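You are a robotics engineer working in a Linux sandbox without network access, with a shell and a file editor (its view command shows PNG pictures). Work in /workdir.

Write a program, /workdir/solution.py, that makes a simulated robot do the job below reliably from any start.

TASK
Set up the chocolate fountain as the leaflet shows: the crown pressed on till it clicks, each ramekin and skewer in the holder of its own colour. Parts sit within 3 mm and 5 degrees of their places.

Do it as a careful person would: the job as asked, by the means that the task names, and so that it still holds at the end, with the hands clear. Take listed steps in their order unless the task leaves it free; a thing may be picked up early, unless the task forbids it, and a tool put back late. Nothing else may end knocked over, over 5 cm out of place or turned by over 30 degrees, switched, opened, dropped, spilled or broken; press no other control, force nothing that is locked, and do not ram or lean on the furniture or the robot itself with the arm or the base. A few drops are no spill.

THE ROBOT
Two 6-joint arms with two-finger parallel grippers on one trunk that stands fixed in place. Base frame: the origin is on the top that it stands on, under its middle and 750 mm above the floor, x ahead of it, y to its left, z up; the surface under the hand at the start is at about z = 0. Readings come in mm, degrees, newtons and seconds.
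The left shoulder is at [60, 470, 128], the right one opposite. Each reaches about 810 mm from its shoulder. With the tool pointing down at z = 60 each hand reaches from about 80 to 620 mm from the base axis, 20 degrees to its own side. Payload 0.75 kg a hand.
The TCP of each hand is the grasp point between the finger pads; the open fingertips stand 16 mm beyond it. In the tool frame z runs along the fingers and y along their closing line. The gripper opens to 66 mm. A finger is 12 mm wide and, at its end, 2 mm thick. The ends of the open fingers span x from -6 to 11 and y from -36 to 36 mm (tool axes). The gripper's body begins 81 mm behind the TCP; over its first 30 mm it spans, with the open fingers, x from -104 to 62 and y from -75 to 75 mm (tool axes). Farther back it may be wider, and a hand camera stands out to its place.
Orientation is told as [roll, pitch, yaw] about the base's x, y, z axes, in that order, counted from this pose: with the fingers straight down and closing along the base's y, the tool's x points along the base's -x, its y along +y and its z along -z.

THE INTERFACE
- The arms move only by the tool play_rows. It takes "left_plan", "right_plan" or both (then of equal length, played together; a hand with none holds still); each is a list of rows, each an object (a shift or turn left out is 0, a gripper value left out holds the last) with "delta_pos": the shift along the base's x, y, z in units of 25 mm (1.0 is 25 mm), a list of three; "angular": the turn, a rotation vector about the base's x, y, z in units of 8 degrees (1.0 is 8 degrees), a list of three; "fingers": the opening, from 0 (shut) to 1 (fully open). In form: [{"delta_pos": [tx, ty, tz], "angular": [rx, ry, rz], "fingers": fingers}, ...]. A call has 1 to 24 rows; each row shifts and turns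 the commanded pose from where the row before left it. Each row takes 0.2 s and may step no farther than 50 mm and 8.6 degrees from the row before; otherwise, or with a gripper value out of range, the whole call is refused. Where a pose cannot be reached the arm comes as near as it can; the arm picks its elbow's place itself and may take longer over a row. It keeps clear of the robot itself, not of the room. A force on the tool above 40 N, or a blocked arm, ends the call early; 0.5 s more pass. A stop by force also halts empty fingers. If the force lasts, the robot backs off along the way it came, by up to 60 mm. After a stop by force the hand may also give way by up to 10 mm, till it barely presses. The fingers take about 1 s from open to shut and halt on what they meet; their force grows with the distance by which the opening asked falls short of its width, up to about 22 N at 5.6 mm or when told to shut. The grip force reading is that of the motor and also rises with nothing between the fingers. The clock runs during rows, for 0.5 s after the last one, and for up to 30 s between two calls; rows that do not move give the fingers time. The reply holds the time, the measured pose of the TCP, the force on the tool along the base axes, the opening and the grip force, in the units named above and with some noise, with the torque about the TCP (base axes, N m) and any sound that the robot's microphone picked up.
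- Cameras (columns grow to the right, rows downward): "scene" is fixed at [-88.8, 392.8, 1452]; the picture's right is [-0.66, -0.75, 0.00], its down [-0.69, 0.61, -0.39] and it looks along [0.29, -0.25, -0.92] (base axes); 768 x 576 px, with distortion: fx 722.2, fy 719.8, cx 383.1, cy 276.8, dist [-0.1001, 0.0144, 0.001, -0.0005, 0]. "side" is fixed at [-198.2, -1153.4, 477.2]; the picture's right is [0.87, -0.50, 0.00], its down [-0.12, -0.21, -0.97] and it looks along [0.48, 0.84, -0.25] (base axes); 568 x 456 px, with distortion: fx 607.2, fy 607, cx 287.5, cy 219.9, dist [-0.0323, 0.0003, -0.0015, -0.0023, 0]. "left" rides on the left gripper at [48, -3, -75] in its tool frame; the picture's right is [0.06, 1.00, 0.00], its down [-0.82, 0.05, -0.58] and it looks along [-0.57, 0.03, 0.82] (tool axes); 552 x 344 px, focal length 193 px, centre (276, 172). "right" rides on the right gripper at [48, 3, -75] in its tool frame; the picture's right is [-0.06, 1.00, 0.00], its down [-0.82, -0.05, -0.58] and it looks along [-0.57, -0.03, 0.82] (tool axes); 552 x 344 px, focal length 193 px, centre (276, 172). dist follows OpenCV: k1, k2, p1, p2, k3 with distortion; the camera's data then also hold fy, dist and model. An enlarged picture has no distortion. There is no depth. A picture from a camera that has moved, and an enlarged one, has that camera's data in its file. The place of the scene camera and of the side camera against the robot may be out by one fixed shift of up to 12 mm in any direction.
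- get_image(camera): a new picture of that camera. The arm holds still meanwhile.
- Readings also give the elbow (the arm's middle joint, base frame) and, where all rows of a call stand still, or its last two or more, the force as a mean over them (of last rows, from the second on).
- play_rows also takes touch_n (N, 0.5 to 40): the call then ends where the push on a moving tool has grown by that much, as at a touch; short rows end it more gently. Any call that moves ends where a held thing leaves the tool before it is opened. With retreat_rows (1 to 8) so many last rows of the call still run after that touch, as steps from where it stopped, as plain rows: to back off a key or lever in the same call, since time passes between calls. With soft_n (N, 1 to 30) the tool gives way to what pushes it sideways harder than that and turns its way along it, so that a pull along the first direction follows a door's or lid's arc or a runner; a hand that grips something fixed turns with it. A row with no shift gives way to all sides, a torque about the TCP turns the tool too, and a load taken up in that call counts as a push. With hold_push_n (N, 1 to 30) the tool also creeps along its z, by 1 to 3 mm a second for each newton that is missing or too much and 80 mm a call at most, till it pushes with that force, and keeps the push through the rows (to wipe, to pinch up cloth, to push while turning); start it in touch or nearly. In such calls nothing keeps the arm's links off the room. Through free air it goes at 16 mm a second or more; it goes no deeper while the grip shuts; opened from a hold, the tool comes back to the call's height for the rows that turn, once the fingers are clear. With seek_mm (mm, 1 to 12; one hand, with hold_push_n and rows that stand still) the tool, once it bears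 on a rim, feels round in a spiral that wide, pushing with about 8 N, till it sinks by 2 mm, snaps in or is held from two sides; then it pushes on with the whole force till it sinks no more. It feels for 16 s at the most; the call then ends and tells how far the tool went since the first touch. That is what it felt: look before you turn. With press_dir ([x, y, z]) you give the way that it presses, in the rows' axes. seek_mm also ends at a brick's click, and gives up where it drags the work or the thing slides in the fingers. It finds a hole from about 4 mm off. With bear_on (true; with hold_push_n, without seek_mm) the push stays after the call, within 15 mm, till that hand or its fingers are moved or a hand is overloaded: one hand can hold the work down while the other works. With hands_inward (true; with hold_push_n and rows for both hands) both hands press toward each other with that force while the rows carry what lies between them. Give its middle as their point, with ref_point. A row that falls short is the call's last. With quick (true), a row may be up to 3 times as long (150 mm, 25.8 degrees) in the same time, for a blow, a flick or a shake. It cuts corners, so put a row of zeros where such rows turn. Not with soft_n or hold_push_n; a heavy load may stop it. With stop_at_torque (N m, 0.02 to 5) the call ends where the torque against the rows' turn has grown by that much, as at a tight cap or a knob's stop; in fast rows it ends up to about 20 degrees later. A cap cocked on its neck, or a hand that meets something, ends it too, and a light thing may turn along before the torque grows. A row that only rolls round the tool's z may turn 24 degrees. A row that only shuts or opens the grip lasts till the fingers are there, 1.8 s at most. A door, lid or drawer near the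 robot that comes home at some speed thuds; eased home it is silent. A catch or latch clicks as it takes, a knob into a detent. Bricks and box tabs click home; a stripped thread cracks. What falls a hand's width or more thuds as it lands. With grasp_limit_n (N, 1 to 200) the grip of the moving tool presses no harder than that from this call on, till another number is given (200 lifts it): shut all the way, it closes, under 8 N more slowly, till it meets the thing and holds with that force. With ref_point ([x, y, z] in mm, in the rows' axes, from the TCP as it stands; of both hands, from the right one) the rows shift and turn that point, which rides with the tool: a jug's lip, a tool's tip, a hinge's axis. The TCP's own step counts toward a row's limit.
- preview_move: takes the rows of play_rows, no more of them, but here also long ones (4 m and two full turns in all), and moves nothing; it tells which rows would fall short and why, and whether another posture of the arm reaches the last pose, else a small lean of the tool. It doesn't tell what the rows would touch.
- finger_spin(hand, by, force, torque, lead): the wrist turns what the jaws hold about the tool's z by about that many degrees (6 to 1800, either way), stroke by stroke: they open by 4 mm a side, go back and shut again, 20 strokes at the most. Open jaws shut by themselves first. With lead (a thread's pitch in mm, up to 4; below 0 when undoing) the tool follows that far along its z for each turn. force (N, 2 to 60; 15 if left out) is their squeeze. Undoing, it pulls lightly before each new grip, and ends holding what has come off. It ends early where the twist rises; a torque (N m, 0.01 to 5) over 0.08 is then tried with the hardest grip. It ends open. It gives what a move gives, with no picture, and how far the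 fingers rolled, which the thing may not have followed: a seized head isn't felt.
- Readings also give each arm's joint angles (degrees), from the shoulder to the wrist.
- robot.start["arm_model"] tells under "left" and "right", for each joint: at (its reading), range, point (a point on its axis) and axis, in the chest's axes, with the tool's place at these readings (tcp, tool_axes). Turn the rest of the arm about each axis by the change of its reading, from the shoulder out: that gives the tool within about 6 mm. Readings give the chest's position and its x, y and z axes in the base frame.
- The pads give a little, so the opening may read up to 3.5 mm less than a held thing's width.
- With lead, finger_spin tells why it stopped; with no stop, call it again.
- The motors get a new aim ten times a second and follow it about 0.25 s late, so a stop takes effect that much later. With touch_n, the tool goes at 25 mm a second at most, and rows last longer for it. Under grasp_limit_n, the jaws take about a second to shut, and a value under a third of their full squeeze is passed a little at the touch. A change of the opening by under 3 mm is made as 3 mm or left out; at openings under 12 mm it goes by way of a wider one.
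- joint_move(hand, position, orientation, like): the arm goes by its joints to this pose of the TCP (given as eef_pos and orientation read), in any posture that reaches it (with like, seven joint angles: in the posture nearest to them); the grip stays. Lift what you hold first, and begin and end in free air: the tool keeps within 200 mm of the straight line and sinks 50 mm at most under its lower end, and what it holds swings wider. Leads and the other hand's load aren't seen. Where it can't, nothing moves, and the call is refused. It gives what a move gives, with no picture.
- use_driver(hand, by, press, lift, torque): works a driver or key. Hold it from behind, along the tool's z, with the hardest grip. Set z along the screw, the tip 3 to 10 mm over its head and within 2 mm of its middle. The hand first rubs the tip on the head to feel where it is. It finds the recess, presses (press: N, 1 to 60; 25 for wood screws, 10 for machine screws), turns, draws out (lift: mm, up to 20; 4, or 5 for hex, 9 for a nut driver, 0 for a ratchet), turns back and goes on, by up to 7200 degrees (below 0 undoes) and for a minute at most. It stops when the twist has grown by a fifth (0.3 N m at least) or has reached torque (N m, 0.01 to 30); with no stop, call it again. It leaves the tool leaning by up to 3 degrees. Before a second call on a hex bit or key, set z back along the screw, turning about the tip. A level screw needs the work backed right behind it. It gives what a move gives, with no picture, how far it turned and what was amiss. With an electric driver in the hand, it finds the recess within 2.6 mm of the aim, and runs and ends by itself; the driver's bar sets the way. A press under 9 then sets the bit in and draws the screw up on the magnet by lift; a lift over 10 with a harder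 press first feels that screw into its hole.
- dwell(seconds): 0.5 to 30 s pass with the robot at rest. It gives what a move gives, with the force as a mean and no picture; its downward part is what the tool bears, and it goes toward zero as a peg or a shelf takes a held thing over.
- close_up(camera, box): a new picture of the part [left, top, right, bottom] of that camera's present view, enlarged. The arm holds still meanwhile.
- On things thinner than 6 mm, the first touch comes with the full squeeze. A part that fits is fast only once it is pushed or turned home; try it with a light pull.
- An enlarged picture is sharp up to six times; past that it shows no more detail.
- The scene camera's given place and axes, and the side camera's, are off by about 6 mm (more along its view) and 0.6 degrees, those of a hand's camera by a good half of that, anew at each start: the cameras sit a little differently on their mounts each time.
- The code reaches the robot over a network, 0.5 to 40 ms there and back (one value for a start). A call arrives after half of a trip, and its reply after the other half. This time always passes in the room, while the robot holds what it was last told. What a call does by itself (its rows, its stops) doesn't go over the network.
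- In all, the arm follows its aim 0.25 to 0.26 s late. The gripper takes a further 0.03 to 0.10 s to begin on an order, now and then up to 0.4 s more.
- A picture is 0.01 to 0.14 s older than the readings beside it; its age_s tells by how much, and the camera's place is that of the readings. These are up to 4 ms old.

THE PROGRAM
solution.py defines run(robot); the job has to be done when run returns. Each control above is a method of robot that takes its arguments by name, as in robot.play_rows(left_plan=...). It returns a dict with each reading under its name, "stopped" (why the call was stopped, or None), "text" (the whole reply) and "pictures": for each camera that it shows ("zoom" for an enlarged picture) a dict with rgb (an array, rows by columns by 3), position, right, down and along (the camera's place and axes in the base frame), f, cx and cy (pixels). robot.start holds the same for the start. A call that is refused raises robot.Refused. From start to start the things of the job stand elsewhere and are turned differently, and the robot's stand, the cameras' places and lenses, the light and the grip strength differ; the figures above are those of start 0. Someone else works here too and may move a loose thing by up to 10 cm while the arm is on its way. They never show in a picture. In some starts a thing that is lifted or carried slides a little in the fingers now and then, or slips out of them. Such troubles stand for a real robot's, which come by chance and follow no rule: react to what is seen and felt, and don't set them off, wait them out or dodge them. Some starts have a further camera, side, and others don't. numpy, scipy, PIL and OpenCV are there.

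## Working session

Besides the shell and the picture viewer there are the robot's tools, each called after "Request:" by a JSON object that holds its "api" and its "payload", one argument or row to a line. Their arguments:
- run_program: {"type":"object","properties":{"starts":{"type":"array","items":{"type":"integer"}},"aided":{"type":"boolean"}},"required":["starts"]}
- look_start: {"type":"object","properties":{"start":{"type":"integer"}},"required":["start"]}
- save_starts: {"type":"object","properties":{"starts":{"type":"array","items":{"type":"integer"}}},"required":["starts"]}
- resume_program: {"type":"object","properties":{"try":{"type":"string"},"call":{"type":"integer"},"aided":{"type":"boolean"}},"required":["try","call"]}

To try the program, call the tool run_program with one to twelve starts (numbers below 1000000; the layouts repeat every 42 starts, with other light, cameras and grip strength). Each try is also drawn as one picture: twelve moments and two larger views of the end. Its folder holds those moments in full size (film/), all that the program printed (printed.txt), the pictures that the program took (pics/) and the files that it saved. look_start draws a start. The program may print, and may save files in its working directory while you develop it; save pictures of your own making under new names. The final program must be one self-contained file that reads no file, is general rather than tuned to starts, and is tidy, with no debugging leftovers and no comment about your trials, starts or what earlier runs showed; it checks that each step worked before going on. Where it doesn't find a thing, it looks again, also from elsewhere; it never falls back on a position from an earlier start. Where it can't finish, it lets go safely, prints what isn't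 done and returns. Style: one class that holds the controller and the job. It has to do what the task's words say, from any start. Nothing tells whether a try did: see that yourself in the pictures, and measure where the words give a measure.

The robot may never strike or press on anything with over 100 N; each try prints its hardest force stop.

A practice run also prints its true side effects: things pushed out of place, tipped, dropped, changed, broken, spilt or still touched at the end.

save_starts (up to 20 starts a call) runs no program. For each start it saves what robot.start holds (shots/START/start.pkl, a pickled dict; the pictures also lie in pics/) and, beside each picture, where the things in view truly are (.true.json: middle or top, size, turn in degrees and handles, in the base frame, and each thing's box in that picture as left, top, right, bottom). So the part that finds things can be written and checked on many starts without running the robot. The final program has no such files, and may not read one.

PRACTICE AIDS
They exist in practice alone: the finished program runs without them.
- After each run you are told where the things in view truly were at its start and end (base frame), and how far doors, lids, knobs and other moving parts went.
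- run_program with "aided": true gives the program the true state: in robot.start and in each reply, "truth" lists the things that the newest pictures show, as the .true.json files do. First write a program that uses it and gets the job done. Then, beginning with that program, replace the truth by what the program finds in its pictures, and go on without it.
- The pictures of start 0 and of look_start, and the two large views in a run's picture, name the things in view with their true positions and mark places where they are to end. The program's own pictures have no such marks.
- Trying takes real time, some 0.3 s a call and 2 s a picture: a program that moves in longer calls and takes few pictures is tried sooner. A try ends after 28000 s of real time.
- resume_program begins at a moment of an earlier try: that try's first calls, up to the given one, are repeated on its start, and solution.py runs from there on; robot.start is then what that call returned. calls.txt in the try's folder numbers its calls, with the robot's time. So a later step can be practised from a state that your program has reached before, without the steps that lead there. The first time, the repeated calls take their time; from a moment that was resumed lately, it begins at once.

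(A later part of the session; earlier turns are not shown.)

```bash
cd /workdir/dev; sed -n 900,1267p src/d_job.py; cat src/c_kinds.py
```

```text
            if part.kind == "skewer" and part.frame[2, 2] > 0.99:
                # The fingers are to stand it upright in its socket, where it would wedge if it leant.
                across = np.cross(UP, np.cross(tool[:3, 1], UP))
                part.frame = with_axis(part.frame, part.frame[:3, 2] - across * (across @ part.frame[:3, 2]))
        cost, tool = self.best_stance(arm, part, plan.grip, plan.hold, part.frame, plan.lift, near=tool)
        if cost == np.inf:
            raise RuntimeError("no room for the fingers at the " + part.kind)
        return tool

    def close_in(self, arm, part, plan):
        """Goes to the part and grips it."""
        tool = self.stance = plan.tool
        arm.opening = self.wide_enough(part)
        for _ in range(3):
            tool = self.aim_at(arm, part, plan, tool)
            out = self.way_out(tool, part.frame, part.kind)
            if norm(shifted(tool, out)[:3, 3] - self.tool(arm)[:3, 3]) < 12:
                break
        self.glide(arm, shifted(tool, 0.6 * out))
        self.glide(arm, shifted(tool, 0.1 * out), step=8)
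        self.settle(arm, tool, PADS, 1.2, 0.8, 1.3)
        if norm(apply(self.tool(arm), PADS) - apply(tool, PADS)) > 5:
            raise RuntimeError("the fingers don't get round the " + part.kind)
        width = self.set_fingers(arm, 0)
        if not plan.grip.width - 6 < width < plan.grip.width + 4:
            raise RuntimeError("the grip on the " + part.kind + " failed")
        arm.part, arm.grip, arm.hold, arm.opening = part, plan.grip, inverse(self.tool(arm)) @ part.frame, width
        arm.sighted = False

    def lift(self, arm, height):
        """Raises the part; lets it go again if it drags its rack up with it or slides in the fingers."""
        part, start, hold = arm.part, self.tool(arm), arm.hold
        if part.kind == "skewer":
            self.glide(arm, shifted(start, 18 * UP), step=6)
            if self.tool(arm)[2, 3] < start[2, 3] + 14 - part.tries / 2:
                self.glide(arm, shifted(start, -2 * UP), step=6)
                self.release(arm)
                raise RuntimeError("the skewer sticks")
        self.glide(arm, shifted(start, height * UP), step=8)
        self.look_in_hand(arm)
        slide = (middle(part.kind, start @ hold) - middle(part.kind, start @ arm.hold))[2]
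        if slide > 3 and part.kind not in ("auger", "tower", "skewer") and part.tries < 6:
            self.glide(arm, shifted(start, (slide + 4) * UP), step=6)
            self.glide(arm, shifted(start, (slide - 1) * UP), step=3, learn=0)
            self.release(arm)
            raise RuntimeError("the " + part.kind + " slid in the fingers")

    def fetch(self, part):
        """Picks the part up in the way that gets it to its place, directly or by a detour; gives the arm."""
        for self.least_gap in GAPS:
            plan = self.plan(part, self.seat(part), KINDS[part.kind].rise)
            if plan.cost > (4 if part.kind == "skewer" else 10):
                detour = self.plan_passing(part) if part.kind == "skewer" else self.plan_relay(part, plan.cost - 3)
                plan = detour if detour.cost < plan.cost else plan
            if plan.cost < np.inf:
                break
        else:
            self.lose(part)
            raise RuntimeError("no grip suits the " + part.kind)
        self.park(self.other(plan.arm))
        self.close_in(plan.arm, part, plan)
        self.least_gap = GAPS[0]
        self.lift(plan.arm, plan.lift)
        part.spot = getattr(plan, "spot", None)
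        return plan.arm

    def meeting(self):
        """Where a skewer is passed from hand to hand: between the mast and the fountain."""
        return pose(position=(max(self.base.frame[0, 3] - 150, 160), 0, 150))

    def hand_over(self, giver):
        """Passes a skewer to the other hand, which takes whichever end of the handle is free."""
        part, taker = giver.part, self.other(giver)
        cost, tool = self.best_stance(giver, part, giver.grip, giver.hold, self.meeting(), 0)
        if cost == np.inf:
            raise RuntimeError("the skewer can't be held out")
        self.approach(giver, tool, 0)
        self.look_in_hand(giver)
        if giver.grip is BY_THE_NECK:
            plan = self.plan(part, self.seat(part), KINDS[part.kind].rise, [taker])
        else:
            plan = self.plan(part, part.frame, 0, [taker], BY_THE_NECK)
        if plan.cost == np.inf:
            raise RuntimeError("the other hand can't take the skewer")
        self.close_in(taker, part, plan)
        giver.part, giver.opening = None, 30
        self.set_fingers(giver, giver.opening)
        away = self.tool(giver)
        self.glide(giver, shifted(away, -60 * away[:3, 2]), step=15)
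        self.park(giver)
        self.look_in_hand(taker)
        return taker

    # ------------------------------------------------------------ placing

    def align(self, arm, part, view, point):
        """Corrects the arm's model so that near a point it agrees with what the part goes on."""
        if part.kind in ON_THE_TOWER:
            group = [other for other in self.parts if other.placed and other.kind in ("tower",) + ON_THE_TOWER]
        else:
            group = [self.base] + [other for other in self.parts if other.placed and other.kind in ORDER[:2]]
        fit = locate(view, bodies(group), point, doubt_of(self.base.frame, 1.8, 0.4, 0.5), self.others(group))
        if fit.score < FOUND or len(fit.edges.points) < 20:
            return False
        arm.shoulder, view.frame = arm.shoulder - fit.motion[:3], shifted(view.frame, -fit.motion[:3])
        part.frame = shifted(part.frame, -fit.motion[:3])
        return True

    def seat_view(self, arm, part):
        """A view of the part and the surroundings of its seat."""
        around = circle(30, -25, 8) if part.kind in ON_THE_TOWER else circle(90, 0, 8)
        return self.take_view(arm.side, np.r_[outline(part), apply(self.seat(part), around)], 15)

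    def look_at_seat(self, arm, height):
        """Measures the part in the hand and what it goes on in one view.  False if the latter doesn't show."""
        part = arm.part
        part.frame = self.tool(arm) @ arm.hold
        view = self.seat_view(arm, part)
        self.look_in_hand(arm, view)
        return self.align(arm, part, view, apply(self.seat(part), height * UP))

    def over_seat(self, arm, height):
        """The tool's pose that holds its part so high over the seat, turned as it is now."""
        seat = self.seat(arm.part)
        frame = with_axis(self.tool(arm) @ arm.hold, seat[:3, 2])
        return pose(frame[:3, :3], seat[:3, 3] + height * UP) @ inverse(arm.hold)

    def height(self, arm):
        """How high the held part is over its seat."""
        return apply(self.tool(arm), arm.hold[:3, 3])[2] - self.seat(arm.part)[2, 3]

    def press(self, arm, height, aside=0, stir=0.0):
        """Lowers the part toward a height, stirring it round at the end; tells the height it got to."""
        goal = shifted(self.over_seat(arm, height), aside)
        path = self.line(arm, goal, 4)
        if stir:
            turns = [polar(stir * min(1, k / 3, (18 - k) / 3), 45 * k) for k in range(1, 19)]
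            path += list(solve(arm.shoulder, shifted(goal, np.array(turns)), path[-1]))
        self.follow(arm, path, learn=0)
        if self.reading[arm.side + "_opening"] < arm.opening - 6:
            raise RuntimeError("the " + arm.part.kind + " slipped out")
        return self.height(arm)

    def descend(self, arm, height):
        """Lowers the part in stages, so that it can't be forced if it jams."""
        while self.height(arm) > height + 6:
            aim = max(height, self.height(arm) - 24)
            if self.press(arm, aim) > aim + 6 and self.press(arm, aim, stir=2) > aim + 6:
                raise RuntimeError("the " + arm.part.kind + " jams")

    def pass_gate(self, arm, height, level, aside):
        """Lines the part up over a narrow place and lowers it in; backs off and tries again if it sticks."""
        for attempt in range(6):
            self.descend(arm, height + 6)
            if self.height(arm) < height + 1.5:
                self.glide(arm, self.over_seat(arm, height + 6), step=6)
            if aside < 2:
                self.look_at_seat(arm, height + level)
            nudge = polar(2 * aside * (attempt > 1), 90 * attempt)
            self.settle(arm, shifted(self.over_seat(arm, height + 4), nudge), apply(arm.hold, level * UP),
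                        aside, 2.5, 5)
            if (aside >= 2 or self.press(arm, height - 8, nudge) < height - 3.5
                    or self.press(arm, height - 9, nudge, stir=2.5) < height - 3.5):
                return
        raise RuntimeError("the " + arm.part.kind + " doesn't go in")

    def press_home(self, arm):
        """Presses the part down till it bears on its seat, and the crown till it clicks."""
        part = arm.part
        if part.kind == "crown" and part.spot is None:
            for push in (4, 10, 16, 22, 28, 34):
                self.press(arm, -push)
                if self.clicked:
                    return
        elif self.press(arm, -3) > min(KINDS[part.kind].gates[-1][0] / 3, 3.5) and part.spot is None:
            self.press(arm, -6, stir=2)

    def place(self, arm):
        """Brings the held part over its seat, lowers it home and lets it go."""
        part = arm.part
        details, home = KINDS[part.kind], part.spot is None
        rise, gates = (details.rise, details.gates) if home else (details.lift, ())
        cost, tool = self.best_stance(arm, part, arm.grip, arm.hold, self.seat(part), rise)
        if cost == np.inf:
            raise RuntimeError("the " + part.kind + " can't be placed as it is held")
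        self.stance, arm.sighted = tool, False
        self.approach(arm, tool, rise * UP)
        if part.kind == "skewer" and gates:
            self.sight_tip(arm)
        if not home:
            self.look_in_hand(arm)
        elif not self.look_at_seat(arm, gates[0][0]):
            self.review_base()
        if norm(self.over_seat(arm, rise)[:2, 3] - self.tool(arm)[:2, 3]) > 35:
            raise RuntimeError("the " + part.kind + " is not over its place")
        self.glide(arm, self.over_seat(arm, gates[0][0] + 14 if gates else rise - 8))
        for gate in gates:
            self.pass_gate(arm, *gate)
        self.descend(arm, 4)
        self.press_home(arm)
        self.release(arm)
        view = self.seat_view(arm, part)
        if home:
            self.align(arm, part, view, part.frame[:3, 3])
        if part.kind == "skewer" and home:
            part.frame = self.seat(part)
            found = self.fit_part(view, part, part.frame, 1.5, 1.5).score > FOUND + 0.1
        else:
            found = self.look_at(arm.side, part, 1.5, 2, view)
        part.spot = None
        if not found:
            self.lose(part)

    def release(self, arm):
        """Eases the push, opens the fingers and draws the hand away."""
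        self.follow(arm, [self.joints(arm)], learn=0)
        part, tool = arm.part, self.tool(arm)
        part.frame = tool @ arm.hold
        arm.part, arm.opening = None, self.wide_enough(part)
        self.set_fingers(arm, arm.opening)
        self.glide(arm, shifted(tool, self.way_out(tool, part.frame, part.kind)), step=8)

    def check_seated(self, part):
        """Counts the part as placed if it was last seen in its seat."""
        if part.frame is not None:
            seat = self.seat(part)
            off = inverse(seat) @ part.frame
            slack = 1.8 if part.kind in ("auger", "skewer") else 1
            seated = max(norm(off[:2, 3]) / 3.5, abs(off[2, 3]) / 3, angle_between(off[:3, 2], UP) / DEG / 4.5) < slack
            part.placed = seated and (part.kind != "crown" or self.clicked or part.tries > 3)
            if part.placed:
                part.frame = pose(with_axis(part.frame, UP)[:3, :3], seat[:3, 3])
        return part.placed

    # ------------------------------------------------------------ recovering

    def back_off(self, arm):
        """Takes the hand clear of the work, with its part if that is still between the fingers."""
        part = arm.part
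        if part and self.set_fingers(arm, 0) < arm.opening - 6:
            part.frame, part.spot, arm.part = self.tool(arm) @ arm.hold, None, None
            self.lose(part)
        if arm.part:
            part.frame = self.tool(arm) @ arm.hold
            self.glide(arm, shifted(self.tool(arm), self.lift_for(part, arm.grip) * UP), step=8, learn=0)
        elif not arm.parked:
            self.set_fingers(arm, arm.opening)
            tool = self.tool(arm)
            if self.clearance(arm, self.joints(arm), arm.opening) < 15:
                self.glide(arm, shifted(tool, 15 * UP - 35 * tool[:3, 2]), step=8, learn=0)

    def set_aside(self, arm):
        """Puts the held part down in a free spot or, failing that, on whatever lies below."""
        part = arm.part
        for spot in self.spare_poses(part):
            if self.best_stance(arm, part, arm.grip, arm.hold, spot, KINDS[part.kind].lift)[0] < np.inf:
                part.spot = spot
                self.attempt(self.place, arm)
                break
        if arm.part:
            for _ in range(30):
                goal = shifted(self.tool(arm), -15 * UP)
                if not self.follow(arm, self.line(arm, goal, 5), learn=0) or self.tool(arm)[2, 3] > goal[2, 3] + 7:
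                    break
            self.release(arm)
            self.lose(part)
        part.spot = None

    def recover(self, part):
        """Gets back to a known state after a step went wrong."""
        if self.stance is not None:
            self.failed_stances.append(self.stance)
        for arm in sorted(self.arms.values(), key=lambda arm: arm.part is not None):
            self.attempt(self.back_off, arm)
        for arm in self.arms.values():
            if arm.part is None:
                self.park(arm)
            elif part.tries % 2 == 0 and arm.grip is KINDS["skewer"]:
                arm.grip = BY_THE_END
            elif part.tries % (6 if part.kind == "skewer" else 2) == 0:
                self.set_aside(arm)
                self.park(arm)
        if not self.held():
            self.review_all()

    def review_all(self):
        self.review_base()
        loose = [part for part in self.parts if part.frame is not None and not part.placed]
        for side in (-1, 1):
            self.review([part for part in loose if part.frame is not None
                         and side * (part.frame[1, 3] - self.base.frame[1, 3]) > 0])
        self.review([part for part in self.parts if part.placed])

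    def attempt(self, step, *arguments):
        """Runs a step and tells whether it got through."""
        try:
            step(*arguments)
        except self.troubles as trouble:
            self.last_trouble = str(trouble)
            return False
        return True

    # ------------------------------------------------------------ the whole job

    def get_ready(self):
        for arm in self.arms.values():
            self.park(arm)
        self.fixtures, self.parts, self.sightings, self.first_plans = [], [], [], []
        self.base = self.rack = None
        self.base = Record(kind="base", frame=self.find_base())
        self.fixtures.append(self.base)
        self.calibrate()
        self.register_scene()
        self.survey()

    def install(self, part):
        """Brings a part to its place, or a stage nearer to it."""
        arm, self.stance = next((arm for arm in self.arms.values() if arm.part is part), None), None
        if arm is None:
            for lost in self.parts:
                if lost is not part and lost.frame is None and lost.last_seen is not None:
                    self.attempt(self.find_again, lost)
            if part.frame is None:
                self.find_again(part)
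            if self.check_seated(part):
                return
            arm = self.fetch(part)
        else:
            self.look_in_hand(arm)
        while arm.grip is not KINDS[part.kind]:
            arm = self.hand_over(arm)
        self.place(arm)
        self.check_seated(part)

    def finish(self):
        for arm in self.arms.values():
            if arm.part:
                self.attempt(self.set_aside, arm)
            self.park(arm)
        self.review_all()

    def run(self):
        if not any(self.attempt(self.get_ready) for _ in range(3)):
            print("Not done: nothing was set up, because", self.last_trouble)
            return
        for _ in range(3):
            while todo := [part for part in self.parts if not part.placed]:
                part = min((part for part in todo if part.kind == todo[0].kind),
                           key=lambda part: (not among(part, self.held()), part.tries // 2))
                part.tries += 1
                if part.tries > 10:
                    break
                if not self.attempt(self.install, part):
                    self.attempt(self.recover, part)
            self.attempt(self.finish)
            if todo or all(part.placed for part in self.parts):
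                break
        left = [part.kind for part in self.parts if not part.placed]
        if left:
            print("Not in place:", ", ".join(left), "-", self.last_trouble)
        elif not self.clicked:
            print("All parts are in place, but the crown was not heard to click.")
        else:
            print("The fountain is set up.")


def run(robot):
    FountainJob(robot).run()
# ---------------------------------------------------------------- the job

def kind(width, low, depth, lean, lift, rests=(), seat=None, gates=(), leans=(-90, 90), high=None):
    """How a kind of part is held, found and fitted.

    width: across the place where it is gripped; low: height on it of the fingers' lowest corner;
    depth: how far the fingertips reach past its axis; lean: the tool's best angle to that axis;
    lift: how far it is raised to come free; rests: tilts in which it may lie about;
    seat: height of its foot over the base's;
    gates: for each narrow place on the way down, the height over the seat at which it is met,
    the height on the part that meets it, and how nearly it has to be hit;
    leans: the least and greatest lean; high: what low is for a part that is taken upside down.
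    """
    return Record(width=width, low=low, depth=depth, lean=lean, lift=lift, rests=rests, seat=seat, gates=gates,
                  rise=gates[0][0] + 22 if gates else 0, leans=leans, high=high)


KINDS = {
    "ramekin": kind(54, 16, 13, 15, 30, (0, 22, 45, 69, 90), 12, [(6, 0, 1.0)], (-150, 150), 33),
    "basin": kind(58, 6, 7, 10, 30, (0, 8), 66, [(18, 0, 0.8), (6, 0, 0.9)]),
    "auger": kind(9, 126, 10, 20, 35, (0, 90), 70, [(14, 0, 0.8)]),
    "tower": kind(42, 59, 13, 45, 30, (0, 87), 70, [(142, 0, 2.0), (124, 0, 0.9), (12, 0, 0.9)]),
    "large tier": kind(49.2, 20.3, 5, 20, 30, (0, 12), 109.2, [(87, 16, 2.5), (52, 16, 1.5), (27, 16, 0.6)]),
    "medium tier": kind(43.2, 17.3, 5, 20, 30, (0, 13), 140, [(59, 13, 2.5), (47, 13, 1.5), (24, 13, 0.6)]),
    "small tier": kind(37.2, 15.3, 5, 20, 30, (0, 15), 167, [(34, 11, 2.5), (22, 11, 0.6)]),
    "crown": kind(50.6, 10, 9, 20, 30, (0, 25, 46, 68, 88), 191, [(21, 0, 2.5), (9, 0, 0.6)], (-150, 150), 24.5),
    "skewer": kind(12, 105, 13, 17, 44, (0, 90), 12, [(30, 0, 1.2)], (5, 30)),
}
# Grips by which a skewer is passed from hand to hand.
BY_THE_NECK, BY_THE_END = kind(12, 82, 9, 75, 44), kind(12, 110, 9, 60, 44)
ORDER = tuple(KINDS)
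ON_THE_TOWER = ORDER[4:8]
# Holders on the base: their places, and radius and height of a circle that shows their colour.
HOLDERS = {"ramekin": (RINGS, 25.8, 18.1), "skewer": (TUBES, 6.6, 42.1)}
BOARD_TOP = 12.0
# Corners of the board and the table, from the middle of the skewers' rack.
BOARD = (np.array([-277.0, -143.0]), np.array([33.0, 702.0]))
TABLE = (np.array([-520.0, -320.0]), np.array([130.0, 870.0]))
WORKSPACE = [np.array([x, y, BOARD_TOP]) for x in (20, 260, 500) for y in (-440, -200, 40, 280, 500)]
CELL = 127
# Room that the hand leaves to other things: as a rule, and where a part can't be got at otherwise.
GAPS = (2.5, -1, -4)
# Shares of a shape's edges that a fit must find: where it is expected, where it is sought, to end a search.
FOUND, LIKELY, CERTAIN = 0.42, 0.5, 0.7
# Views of the base for calibrating: bearing, lean and roll of the tool, aim past its middle, least distance.
LOOKOUTS = [(0, 5, 0, 0, 300), (-35, 20, 0, 0, 300), (-20, 30, 70, 0, 300), (0, 40, 110, 0, 280),
            (0, 25, 30, 0, 280), (15, -10, 0, 0, 280), (40, 20, 0, 0, 300), (20, 30, -70, 0, 300),
            (0, 40, -110, 0, 280), (0, 25, 0, 110, 220), (20, 15, 0, 70, 180), (0, 5, 0, 60, 180)]


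def among(thing, things):
    return any(thing is other for other in things)


def bodies(things):
    return [(SHAPES[thing.kind], thing.frame) for thing in things]


def middle(name, frame):
    return apply(frame, SHAPES[name][0].middle)


def outline(part):
    return apply(part.frame, surface_points(part.kind))
```

```bash
cd /workdir/dev; cat s.sh; grep -c DROP ../runs/020_*/log.txt; grep DROP ../runs/020_*/log.txt; H=45 W=170 ./s.sh 20 14 17 | grep -v ' stir '
```

```text
#!/bin/bash
# summary of runs: s.sh RUN [START...]
r=$1; shift
if [ $# = 0 ]; then ds=$(ls -d /workdir/runs/$(printf %03d $r)_*); else ds=$(for s in "$@"; do echo /workdir/runs/$(printf %03d $r)_start$s; done); fi
for d in $ds; do echo "== $(basename $d): $(tail -1 $d/printed.txt | cut -c1-150)"; grep -a 'DROP\|TROUBLE\|STOP\|NOT SEATED\|LOST\|FOUND\|RELAY\|END\|Traceback\|stir' $d/log.txt | cut -c1-${W:-170} | awk '{k=$2$3$4$5$6$7; if(k!=p||$2=="stir")print; p=k}' | head -${H:-25}; done
../runs/020_start14/log.txt:0
../runs/020_start15/log.txt:6
../runs/020_start16/log.txt:6
../runs/020_start17/log.txt:1
../runs/020_start18/log.txt:4
../runs/020_start19/log.txt:0
../runs/020_start15/log.txt: 389 DROP skewer [426.6 -10.8  78.1] t0.3
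../runs/020_start15/log.txt: 414 DROP skewer [192.5   3.1 148.7] t0.1
../runs/020_start15/log.txt: 522 DROP skewer [360.6 -65.4  76. ] t2.8
../runs/020_start15/log.txt: 571 DROP skewer [368.5 -99.1 101.3] t3.2
../runs/020_start15/log.txt: 666 DROP skewer [395.4 -42.4  76.3] t0.2
../runs/020_start15/log.txt: 696 DROP skewer [193.7  -0.1 145.3] t0.6
../runs/020_start16/log.txt: 339 DROP skewer [436.9 -24.6  74.4] t0.2
../runs/020_start16/log.txt: 424 DROP skewer [252.8 -10.5 138. ] t0.7
../runs/020_start16/log.txt: 507 DROP skewer [355.3 -47.5  77.2] t0.3
../runs/020_start16/log.txt: 536 DROP skewer [ 455.7 -206.8  109. ] t1.7
../runs/020_start16/log.txt: 586 DROP skewer [ 442.6 -160.8   75.2] t3.8
../runs/020_start16/log.txt: 668 DROP skewer [ 379.8 -132.3   98.9] t2.4
../runs/020_start17/log.txt: 116 DROP ramekin [222.  -87.3  74.1] t0.4
../runs/020_start18/log.txt: 105 DROP ramekin [ 287.1 -222.6  120.5] t8.8
../runs/020_start18/log.txt: 227 DROP basin [383.8 154.4 106.4] t0.1
../runs/020_start18/log.txt: 287 DROP auger [405.6 150.6 140.1] t0.3
../runs/020_start18/log.txt: 348 DROP tower [367.3  -8.9 206.1] t1.2
== 020_start14: Not in place: tower, large tier, medium tier, small tier, crown, skewer, skewer, skewer, skewer, skewer, skewer - no grip suits the tower
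 211 TROUBLE RuntimeError('the tower slipped out') < install place pass_gate press
 212 LOST tower [399.6  16.6 195. ] t0.5
 250 TROUBLE RuntimeError('the arm did not arrive') < install find_again <genexpr> looks travel travel
 321 FOUND tower [305.9 -85.7  83.2] t128.6 None
 321   RELAY None None 22.5s
 321   RELAY None None 18.8s
 321   RELAY None None 18.3s
 321 LOST tower [305.9 -85.7  83.2] t128.6
 321 TROUBLE RuntimeError('no grip suits the tower') < install fetch
 389 FOUND tower [ 289.5 -118.6  119.7] t142.7 None
 389   RELAY ('left', -90, 22.8) [174.7  82.3  24. ] t87.0 13.8s
 394 LOST tower [ 289.5 -118.6  119.7] t142.7
 394 TROUBLE RuntimeError('the tower is not where it was') < install fetch close_in aim_at
 439 FOUND tower [295.8 -14.8 126.9] t143.7 None
 439   RELAY None None 9.9s
 439   RELAY ('right', -90, 28.8) [182.8 -92.2  24. ] t87.0 11.0s
 444 LOST tower [295.8 -14.8 126.9] t143.7
 444 TROUBLE RuntimeError('the tower is not where it was') < install fetch close_in aim_at
 491 FOUND tower [292.5   7.4 127. ] t147.4 None
 491   RELAY None None 11.0s
 491   RELAY ('right', 85, 11.6) [145. 215.   0.] t0.0 9.6s
 497 LOST tower [292.5   7.4 127. ] t147.4
 497 TROUBLE RuntimeError('the tower is not where it was') < install fetch close_in aim_at
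 578 TROUBLE RuntimeError("the tower can't be found") < install find_again
 620 FOUND tower [295.1 -16.2 126.2] t143.0 None
 620   RELAY None None 11.3s
 620   RELAY None None 10.6s
 620   RELAY ('right', 90, 17.9) [ 111.2 -200.4   24. ] t87.0 11.6s
 625 LOST tower [295.1 -16.2 126.2] t143.0
 625 TROUBLE RuntimeError('the tower is not where it was') < install fetch close_in aim_at
 671 FOUND tower [293.7   8.5 128.2] t147.2 None
 671   RELAY None None 13.6s
 671   RELAY None None 11.8s
 676 LOST tower [293.7   8.5 128.2] t147.2
 676 TROUBLE RuntimeError('the tower is not where it was') < install fetch close_in aim_at
 749 FOUND tower [306.1 -86.2  82.9] t127.6 None
 749   RELAY None None 13.9s
 749   RELAY None None 14.2s
 749   RELAY None None 14.1s
 749 LOST tower [306.1 -86.2  82.9] t127.6
 749 TROUBLE RuntimeError('no grip suits the tower') < install fetch
 759 END 1515s cpu 521s mem 788MB
== 020_start17: Not in place: ramekin, basin, auger, tower, large tier, medium tier, small tier, crown, skewer, skewer, skewer, skewer, skewer, skewer - the arm was s
  67 STOP short row 15 (row 15: the arm would meet the robot's body; short by 8.0 mm and 1.0 degrees)
  67 TROUBLE RuntimeError("the arm was stopped: it can't reach there") < install fetch close_in aim_at approach travel travel
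  73 STOP short row 18 (row 18: the arm would meet the robot's body; short by 27.0 mm and 7.0 degrees)
  73 TROUBLE RuntimeError("the arm was stopped: it can't reach there") < install fetch close_in aim_at approach travel travel
 116 DROP ramekin [222.  -87.3  74.1] t0.4
 118 TROUBLE RuntimeError('let go for the test') < install place approach travel
 119 LOST ramekin [222.1 -86.9  74.4] t0.4
 143 FOUND ramekin [223.8 -88.4  12.4] t0.6 2
 201 STOP short row 16 (row 16: the arm would meet the robot's body; short by 27.0 mm and 6.0 degrees)
 201 TROUBLE RuntimeError("the arm was stopped: it can't reach there") < install fetch close_in aim_at approach travel travel
 209 STOP short row 22 (row 22: the arm would meet the robot's body; short by 27.0 mm and 5.0 degrees)
 209 TROUBLE RuntimeError("the arm was stopped: it can't reach there") < install fetch close_in aim_at approach travel travel
 218 STOP short row 11 (row 11: the arm would meet the robot's body; short by 5.0 mm and 2.0 degrees)
 218 TROUBLE RuntimeError("the arm was stopped: it can't reach there") < install fetch close_in aim_at approach travel travel
 227 STOP short row 15 (row 15: the arm would meet the robot's body; short by 10.0 mm and 2.0 degrees)
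 227 TROUBLE RuntimeError("the arm was stopped: it can't reach there") < install fetch close_in aim_at approach travel travel
 235 STOP short row 5 (row 5: the arm would meet the robot's body; short by 18.0 mm and 4.0 degrees)
 235 TROUBLE RuntimeError("the arm was stopped: it can't reach there") < install fetch close_in aim_at approach travel travel
 244 STOP short row 7 (row 7: the arm would meet the robot's body; short by 7.0 mm and 2.0 degrees)
 244 TROUBLE RuntimeError("the arm was stopped: it can't reach there") < install fetch close_in aim_at approach travel travel
 252 STOP short row 18 (row 18: the arm would meet the robot's body; short by 27.0 mm and 8.0 degrees)
 252 TROUBLE RuntimeError("the arm was stopped: it can't reach there") < install fetch close_in aim_at approach travel travel
 259 STOP short row 15 (row 15: the arm would meet the robot's body; short by 6.0 mm and 1.0 degrees)
 259 TROUBLE RuntimeError("the arm was stopped: it can't reach there") < install fetch close_in aim_at approach travel travel
 269 END 418s cpu 52s mem 621MB
```

```bash
cd /workdir/dev; H=40 W=170 ./s.sh 20 19 | grep -v ' stir '; sed -n 1,75p ../runs/020_start19/log.txt | cut -c1-170
```

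```text
== 020_start19: Not in place: ramekin, ramekin, ramekin, basin, auger, tower, large tier, medium tier, small tier, crown, skewer, skewer, skewer, skewer, skewer, skew
  72   RELAY None None 21.8s
  72   RELAY None None 21.1s
  72   RELAY None None 20.8s
  72 LOST ramekin [503.8 439.9  38.6] t89.0
  72 TROUBLE RuntimeError('no grip suits the ramekin') < install fetch
  76 LOST skewer [534.1 344.6  24. ] t1.0
 133 TROUBLE RuntimeError("the skewer can't be found") < find_again
 152 FOUND ramekin [499.9 383.1  39.4] t90.2 1
 152   RELAY None None 20.5s
 152   RELAY None None 23.0s
 152   RELAY None None 25.4s
 152 LOST ramekin [499.9 383.1  39.4] t90.2
 152 TROUBLE RuntimeError('no grip suits the ramekin') < install fetch
 174 FOUND ramekin [499.9 383.2  38.7] t90.1 1
 229 TROUBLE RuntimeError("the skewer can't be found") < find_again
 229   RELAY None None 26.8s
 229   RELAY None None 25.4s
 229   RELAY None None 19.2s
 229 LOST ramekin [561.3 317.7  38.5] t98.7
 229 TROUBLE RuntimeError('no grip suits the ramekin') < install fetch
 286 TROUBLE RuntimeError("the skewer can't be found") < find_again
 288 FOUND ramekin [563.2 318.5  35.2] t98.7 0
 288   RELAY None None 14.6s
 288   RELAY None None 15.6s
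 288   RELAY None None 15.9s
 288 LOST ramekin [563.2 318.5  35.2] t98.7
 288 TROUBLE RuntimeError('no grip suits the ramekin') < install fetch
 318 FOUND ramekin [293.6 114.5  54.6] t98.9 0
 373 TROUBLE RuntimeError("the skewer can't be found") < find_again
 373   RELAY None None 16.0s
 373 LOST ramekin [570.8 241.5  38.7] t89.8
 373 TROUBLE RuntimeError('no grip suits the ramekin') < install fetch
 377 LOST ramekin [293.6 114.5  54.6] t98.9
 404 FOUND ramekin [292.5 113.6  55.1] t99.6 0
 460 TROUBLE RuntimeError("the skewer can't be found") < find_again
 462 FOUND ramekin [570.8 249.8  39. ] t89.9 2
 462   RELAY None None 17.9s
 462   RELAY None None 17.3s
 462   RELAY None None 19.9s
 462 LOST ramekin [570.8 249.8  39. ] t89.9
   2   travel left [ 50. -15.  85.   0. 100.   0.] err [-0.7 -0.6  3.1]
   3   travel right [-50. -15.  85.   0. 100.   0.] err [-0.2  0.3  1.9]
   7   travel left [-51.   2.  89.   0.  84.  -1.] err [0.4 0.7 1.3]
   8    locate calibrate plate score 0.74 n 600 [ -6.5   1.8 -14.5] [ 1.21 -2.97  1.2 ] sd [1.12 1.19 1.4 ]
   9   travel left [-18.  -9. 105. -19.  76.  71.] err [-0.2 -0.5  0.3]
  10    locate calibrate plate score 0.78 n 600 [ 3.9  0.6 -0.4] [ 0.   -0.09  0.09] sd [0.6  1.46 1.11]
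  11   travel left [-11.   8.  85. -27.  72. 134.] err [ 0.  -0.2  0.4]
  12    locate calibrate plate score 0.76 n 600 [ 1.7 -0.3  0.1] [-0.01  0.05 -0.05] sd [0.73 1.5  1.38]
  13   travel left [-24.  -5. 103. -23.  47. 147.] err [-0.2  1.7 -0.6]
  14    locate calibrate plate score 0.78 n 600 [0.2 1.1 0.4] [-0.02 -0.03 -0.06] sd [0.68 1.32 1.45]
  16   travel left [-88.  -1.  95.  20.  82. -80.] err [-2.7  0.1 -1.5]
  17    locate calibrate plate score 0.77 n 600 [-0.3  1.4 -2. ] [-0.2  -0.25 -0.07] sd [1.36 0.64 1.13]
  18   travel left [ -73.   -3.  101.   20.   46. -142.] err [-0.2  0.6  1.4]
  19    locate calibrate plate score 0.71 n 600 [ 0.4  0.8 -0.3] [-0.08 -0.03 -0.02] sd [1.48 0.82 1.57]
  20   travel left [-56.  15.  88.   7.  64. -28.] err [-0.8  1.   0.1]
  21    locate calibrate plate score 0.72 n 600 [-0.4 -0.5 -1.4] [-0.02 -0.12  0.04] sd [0.54 0.43 0.6 ]
  22   travel left [-51.  18.  76.   0.  81.  -1.] err [ 0.1 -1.  -0. ]
  23    locate calibrate plate score 0.74 n 600 [-0.2 -0.1 -0. ] [ 0.03 -0.02  0.  ] sd [0.56 0.6  0.74]
  24   travel left [ 50. -15.  85.   0. 100.   0.] err [-0.6  2.7  2.9]
  25   travel right [60. 18. 62. -0. 95.  1.] err [-1.8 -0.2  0. ]
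  26    locate calibrate plate score 0.73 n 600 [ 8.6  3.5 -0.1] [ 0.43  1.69 -0.11] sd [1.16 1.45 1.61]
  27   travel right [ 83.  15.  76. -17.  80.  61.] err [ 0.5  0.3 -0.6]
  28    locate calibrate plate score 0.76 n 600 [ 3.7  0.9 -0.4] [-0.35  0.16 -0.15] sd [1.29 0.76 1.09]
  29   travel right [ 74.  17.  75. -14.  50. 131.] err [ 0.6  0.  -2.6]
  30    locate calibrate plate score 0.70 n 600 [0.7 0.4 0.7] [0.06 0.06 0.05] sd [1.5  0.8  1.57]
  32   travel right [ 33.  16.  73.  18.  82. -66.] err [1.6 0.  2.8]
  33    locate calibrate plate score 0.73 n 600 [0.3 0.1 0.6] [ 0.11 -0.09  0.  ] sd [0.52 1.39 1.04]
  34   travel right [  40.   14.   79.   16.   49. -135.] err [-1.3  0.8 -0.7]
  35    locate calibrate plate score 0.77 n 600 [-0.1  0.4  0.6] [-0.04 -0.1  -0.08] sd [0.72 1.23 1.41]
  35 CAL left [ 0.92 -0.29  0.02 -2.62  1.22  1.71] [ 0.63  0.35 -0.71] [-3.74  1.21 -2.56] 0.9997
  35 CAL right [ 1.   -0.07  0.04 -1.96 -0.4   0.14] [-0.54 -0.54 -0.63] [ 3.18 -0.77 -1.27] 0.9974
  35 CAL base [394.4  71.3  12. ] t0.0 55s
  37   travel right [-50. -15.  85.   0. 100.   0.] err [ 0.4 -1.5  1.9]
  38    locate register_scene plate score 0.83 n 600 [ 2.2 -4.8 10.3] [-0.13  0.26 -0.38] sd [0.13 0.1  0.6 ]
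  54    locate fit_rack socket score 0.31 n 409 [-0.3 -2.7 -0. ] [-0.01  0.06 -0.97] sd [0.16 0.39 0.95]
  54    fit find_rack scene skewer 0.31 n37 [528.  185.8  24. ] t1.2 moved [ 1.1 -0.4 -0. ] 1.1deg
  54    fit find_rack scene skewer 0.34 n44 [534.  225.8  24.1] t2.1 moved [2.8 0.7 0. ] 2.2deg
  54    fit find_rack scene skewer 0.43 n48 [532.2 263.7  24.1] t1.3 moved [1.4 0.5 0.1] 1.4deg
  54    fit find_rack scene skewer 0.56 n53 [526.7 305.3  24.3] t2.2 moved [-1.7  0.8  0.2] 2.2deg
  54    fit find_rack scene skewer 0.51 n55 [535.1 341.3  24.2] t2.9 moved [1.2 0.4 0.1] 2.9deg
  54    fit find_rack scene skewer 0.44 n55 [536.9 383.4  24.2] t3.2 moved [2.7 0.4 0.1] 3.2deg
  54    fit find_rack scene skewer 0.66 n57 [533.  419.2  23.6] t0.7 moved [ 0.3 -1.1 -0.4] 0.7deg
  54    fit find_rack scene skewer 0.46 n57 [537.  460.1  24.2] t1.2 moved [3.  0.7 0.2] 1.3deg
  54    fit find_rack scene skewer 0.13 n59 [530.  497.3  23.8] t1.6 moved [-1.7 -0.6 -0.2] 1.5deg
  54    fit find_rack scene skewer 0.10 n60 [534.8 536.3  24. ] t1.1 moved [-0.5 -0.1 -0. ] 1.2deg
  54    fit find_rack scene skewer 0.11 n58 [535.9 577.1  24.3] t0.8 moved [0.4 0.8 0.3] 0.9deg
  54    fit find_rack scene skewer 0.17 n58 [536.2 614.7  24. ] t0.3 moved [0.6 0.  0. ] 0.3deg
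  54    locate fit_rack socket score 0.36 n 420 [-0.1  2.3  0.1] [ 0.07  0.21 -1.09] sd [0.14 0.35 0.94]
  55    fit find_rack scene skewer 0.32 n82 [537.1 460.3  24.3] t1.2 moved [1.2 0.2 0.1] 1.5deg
  55    fit find_rack scene skewer 0.62 n80 [532.1 421.6  24. ] t1.1 moved [ 0.  -0.4 -0.2] 0.9deg
  55    fit find_rack scene skewer 0.40 n79 [533.8 382.2  24.1] t1.1 moved [ 0.7 -0.2 -0. ] 1.4deg
  55    fit find_rack scene skewer 0.45 n77 [534.1 344.5  24.1] t1.0 moved [2.4 0.5 0.1] 1.3deg
  55    fit find_rack scene skewer 0.52 n76 [530.1 306.5  24. ] t1.8 moved [-0.2 -0.2 -0. ] 1.9deg
  55    fit find_rack scene skewer 0.58 n72 [529. 265.  24.] t1.0 moved [ 1.8 -0.1 -0. ] 1.0deg
  56    fit fit_upright scene basin 0.79 n600 [451.9 308.7   9.9] t0.1 moved [-0.  -0.2  0.7] 0.2deg
  56   note basin 0.79 [452.  308.3  11.8] t0.1 slid 2.0
  57    fit fit_upright scene large tier 0.80 n369 [352.3 426.   10.9] t0.2 moved [-0.1 -0.1 -0.3] 0.3deg
  57   note large tier 0.80 [352.5 425.8  11.9] t0.2 slid 1.0
  58    fit fit_upright scene medium tier 0.85 n336 [269.4 269.5  12.6] t0.3 moved [ 0.5 -0.4  2. ] 0.3deg
  58   note medium tier 0.85 [269.4 269.5  12.6] t0.3 slid 0.0
  59    fit fit_upright scene small tier 0.34 n274 [621.2 124.2  10.4] t7.8 moved [ 0.1  0.3 -2. ] 1.6deg
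  60    fit fit_upright scene tower 0.38 n600 [349.9 429.2  27.4] t20.6 moved [-1.   0.3 -4. ] 4.3deg
  61    fit fit_upright scene auger 0.72 n334 [492.2 444.   20.4] t0.2 moved [ 0.1 -1.2  3.8] 0.1deg
  61   note auger 0.72 [492.3 442.8  24. ] t0.2 slid 4.0
  62    fit fit_upright scene ramekin 0.25 n165 [515.1 282.   11.3] t3.9 moved [ 2.  -1.8  0.6] 1.4deg
  63    fit fit_upright scene ramekin 0.25 n159 [515.2 283.8   8.3] t5.1 moved [ 2.6  0.2 -2.5] 2.0deg
  64    fit fit_upright scene ramekin 0.23 n168 [514.4 285.4  11.4] t4.8 moved [1.2 0.6 0.7] 1.4deg
  65    fit fit_upright scene crown 0.32 n340 [573.8 120.2  10.6] t4.5 moved [ 2.5 -2.5 -2.4] 1.7deg
  65   odd [(0.16, 531, 77), (0.15, 465, 77), (0.12, 511, 455), (0.12, 495, 157), (0.11, 609, 107), (0.11, 539, 221), (0.1, 541, 315)]
  66   not genuine skewer 0.81 [569.7  52.1  -1.9] t2.1
  66   note crown 0.74 [563.9  53.5  25.4] t89.8 slid -3.0
  67   not genuine skewer 0.71 [418.7  25.3  -2.4] t1.7
  69   not genuine skewer 0.77 [478.8 153.1   2.4] t2.7
  71   not genuine skewer 0.75 [571.1 215.7  12.7] t2.3
  72   not genuine skewer 0.81 [529.7 313.   11.4] t1.1
```

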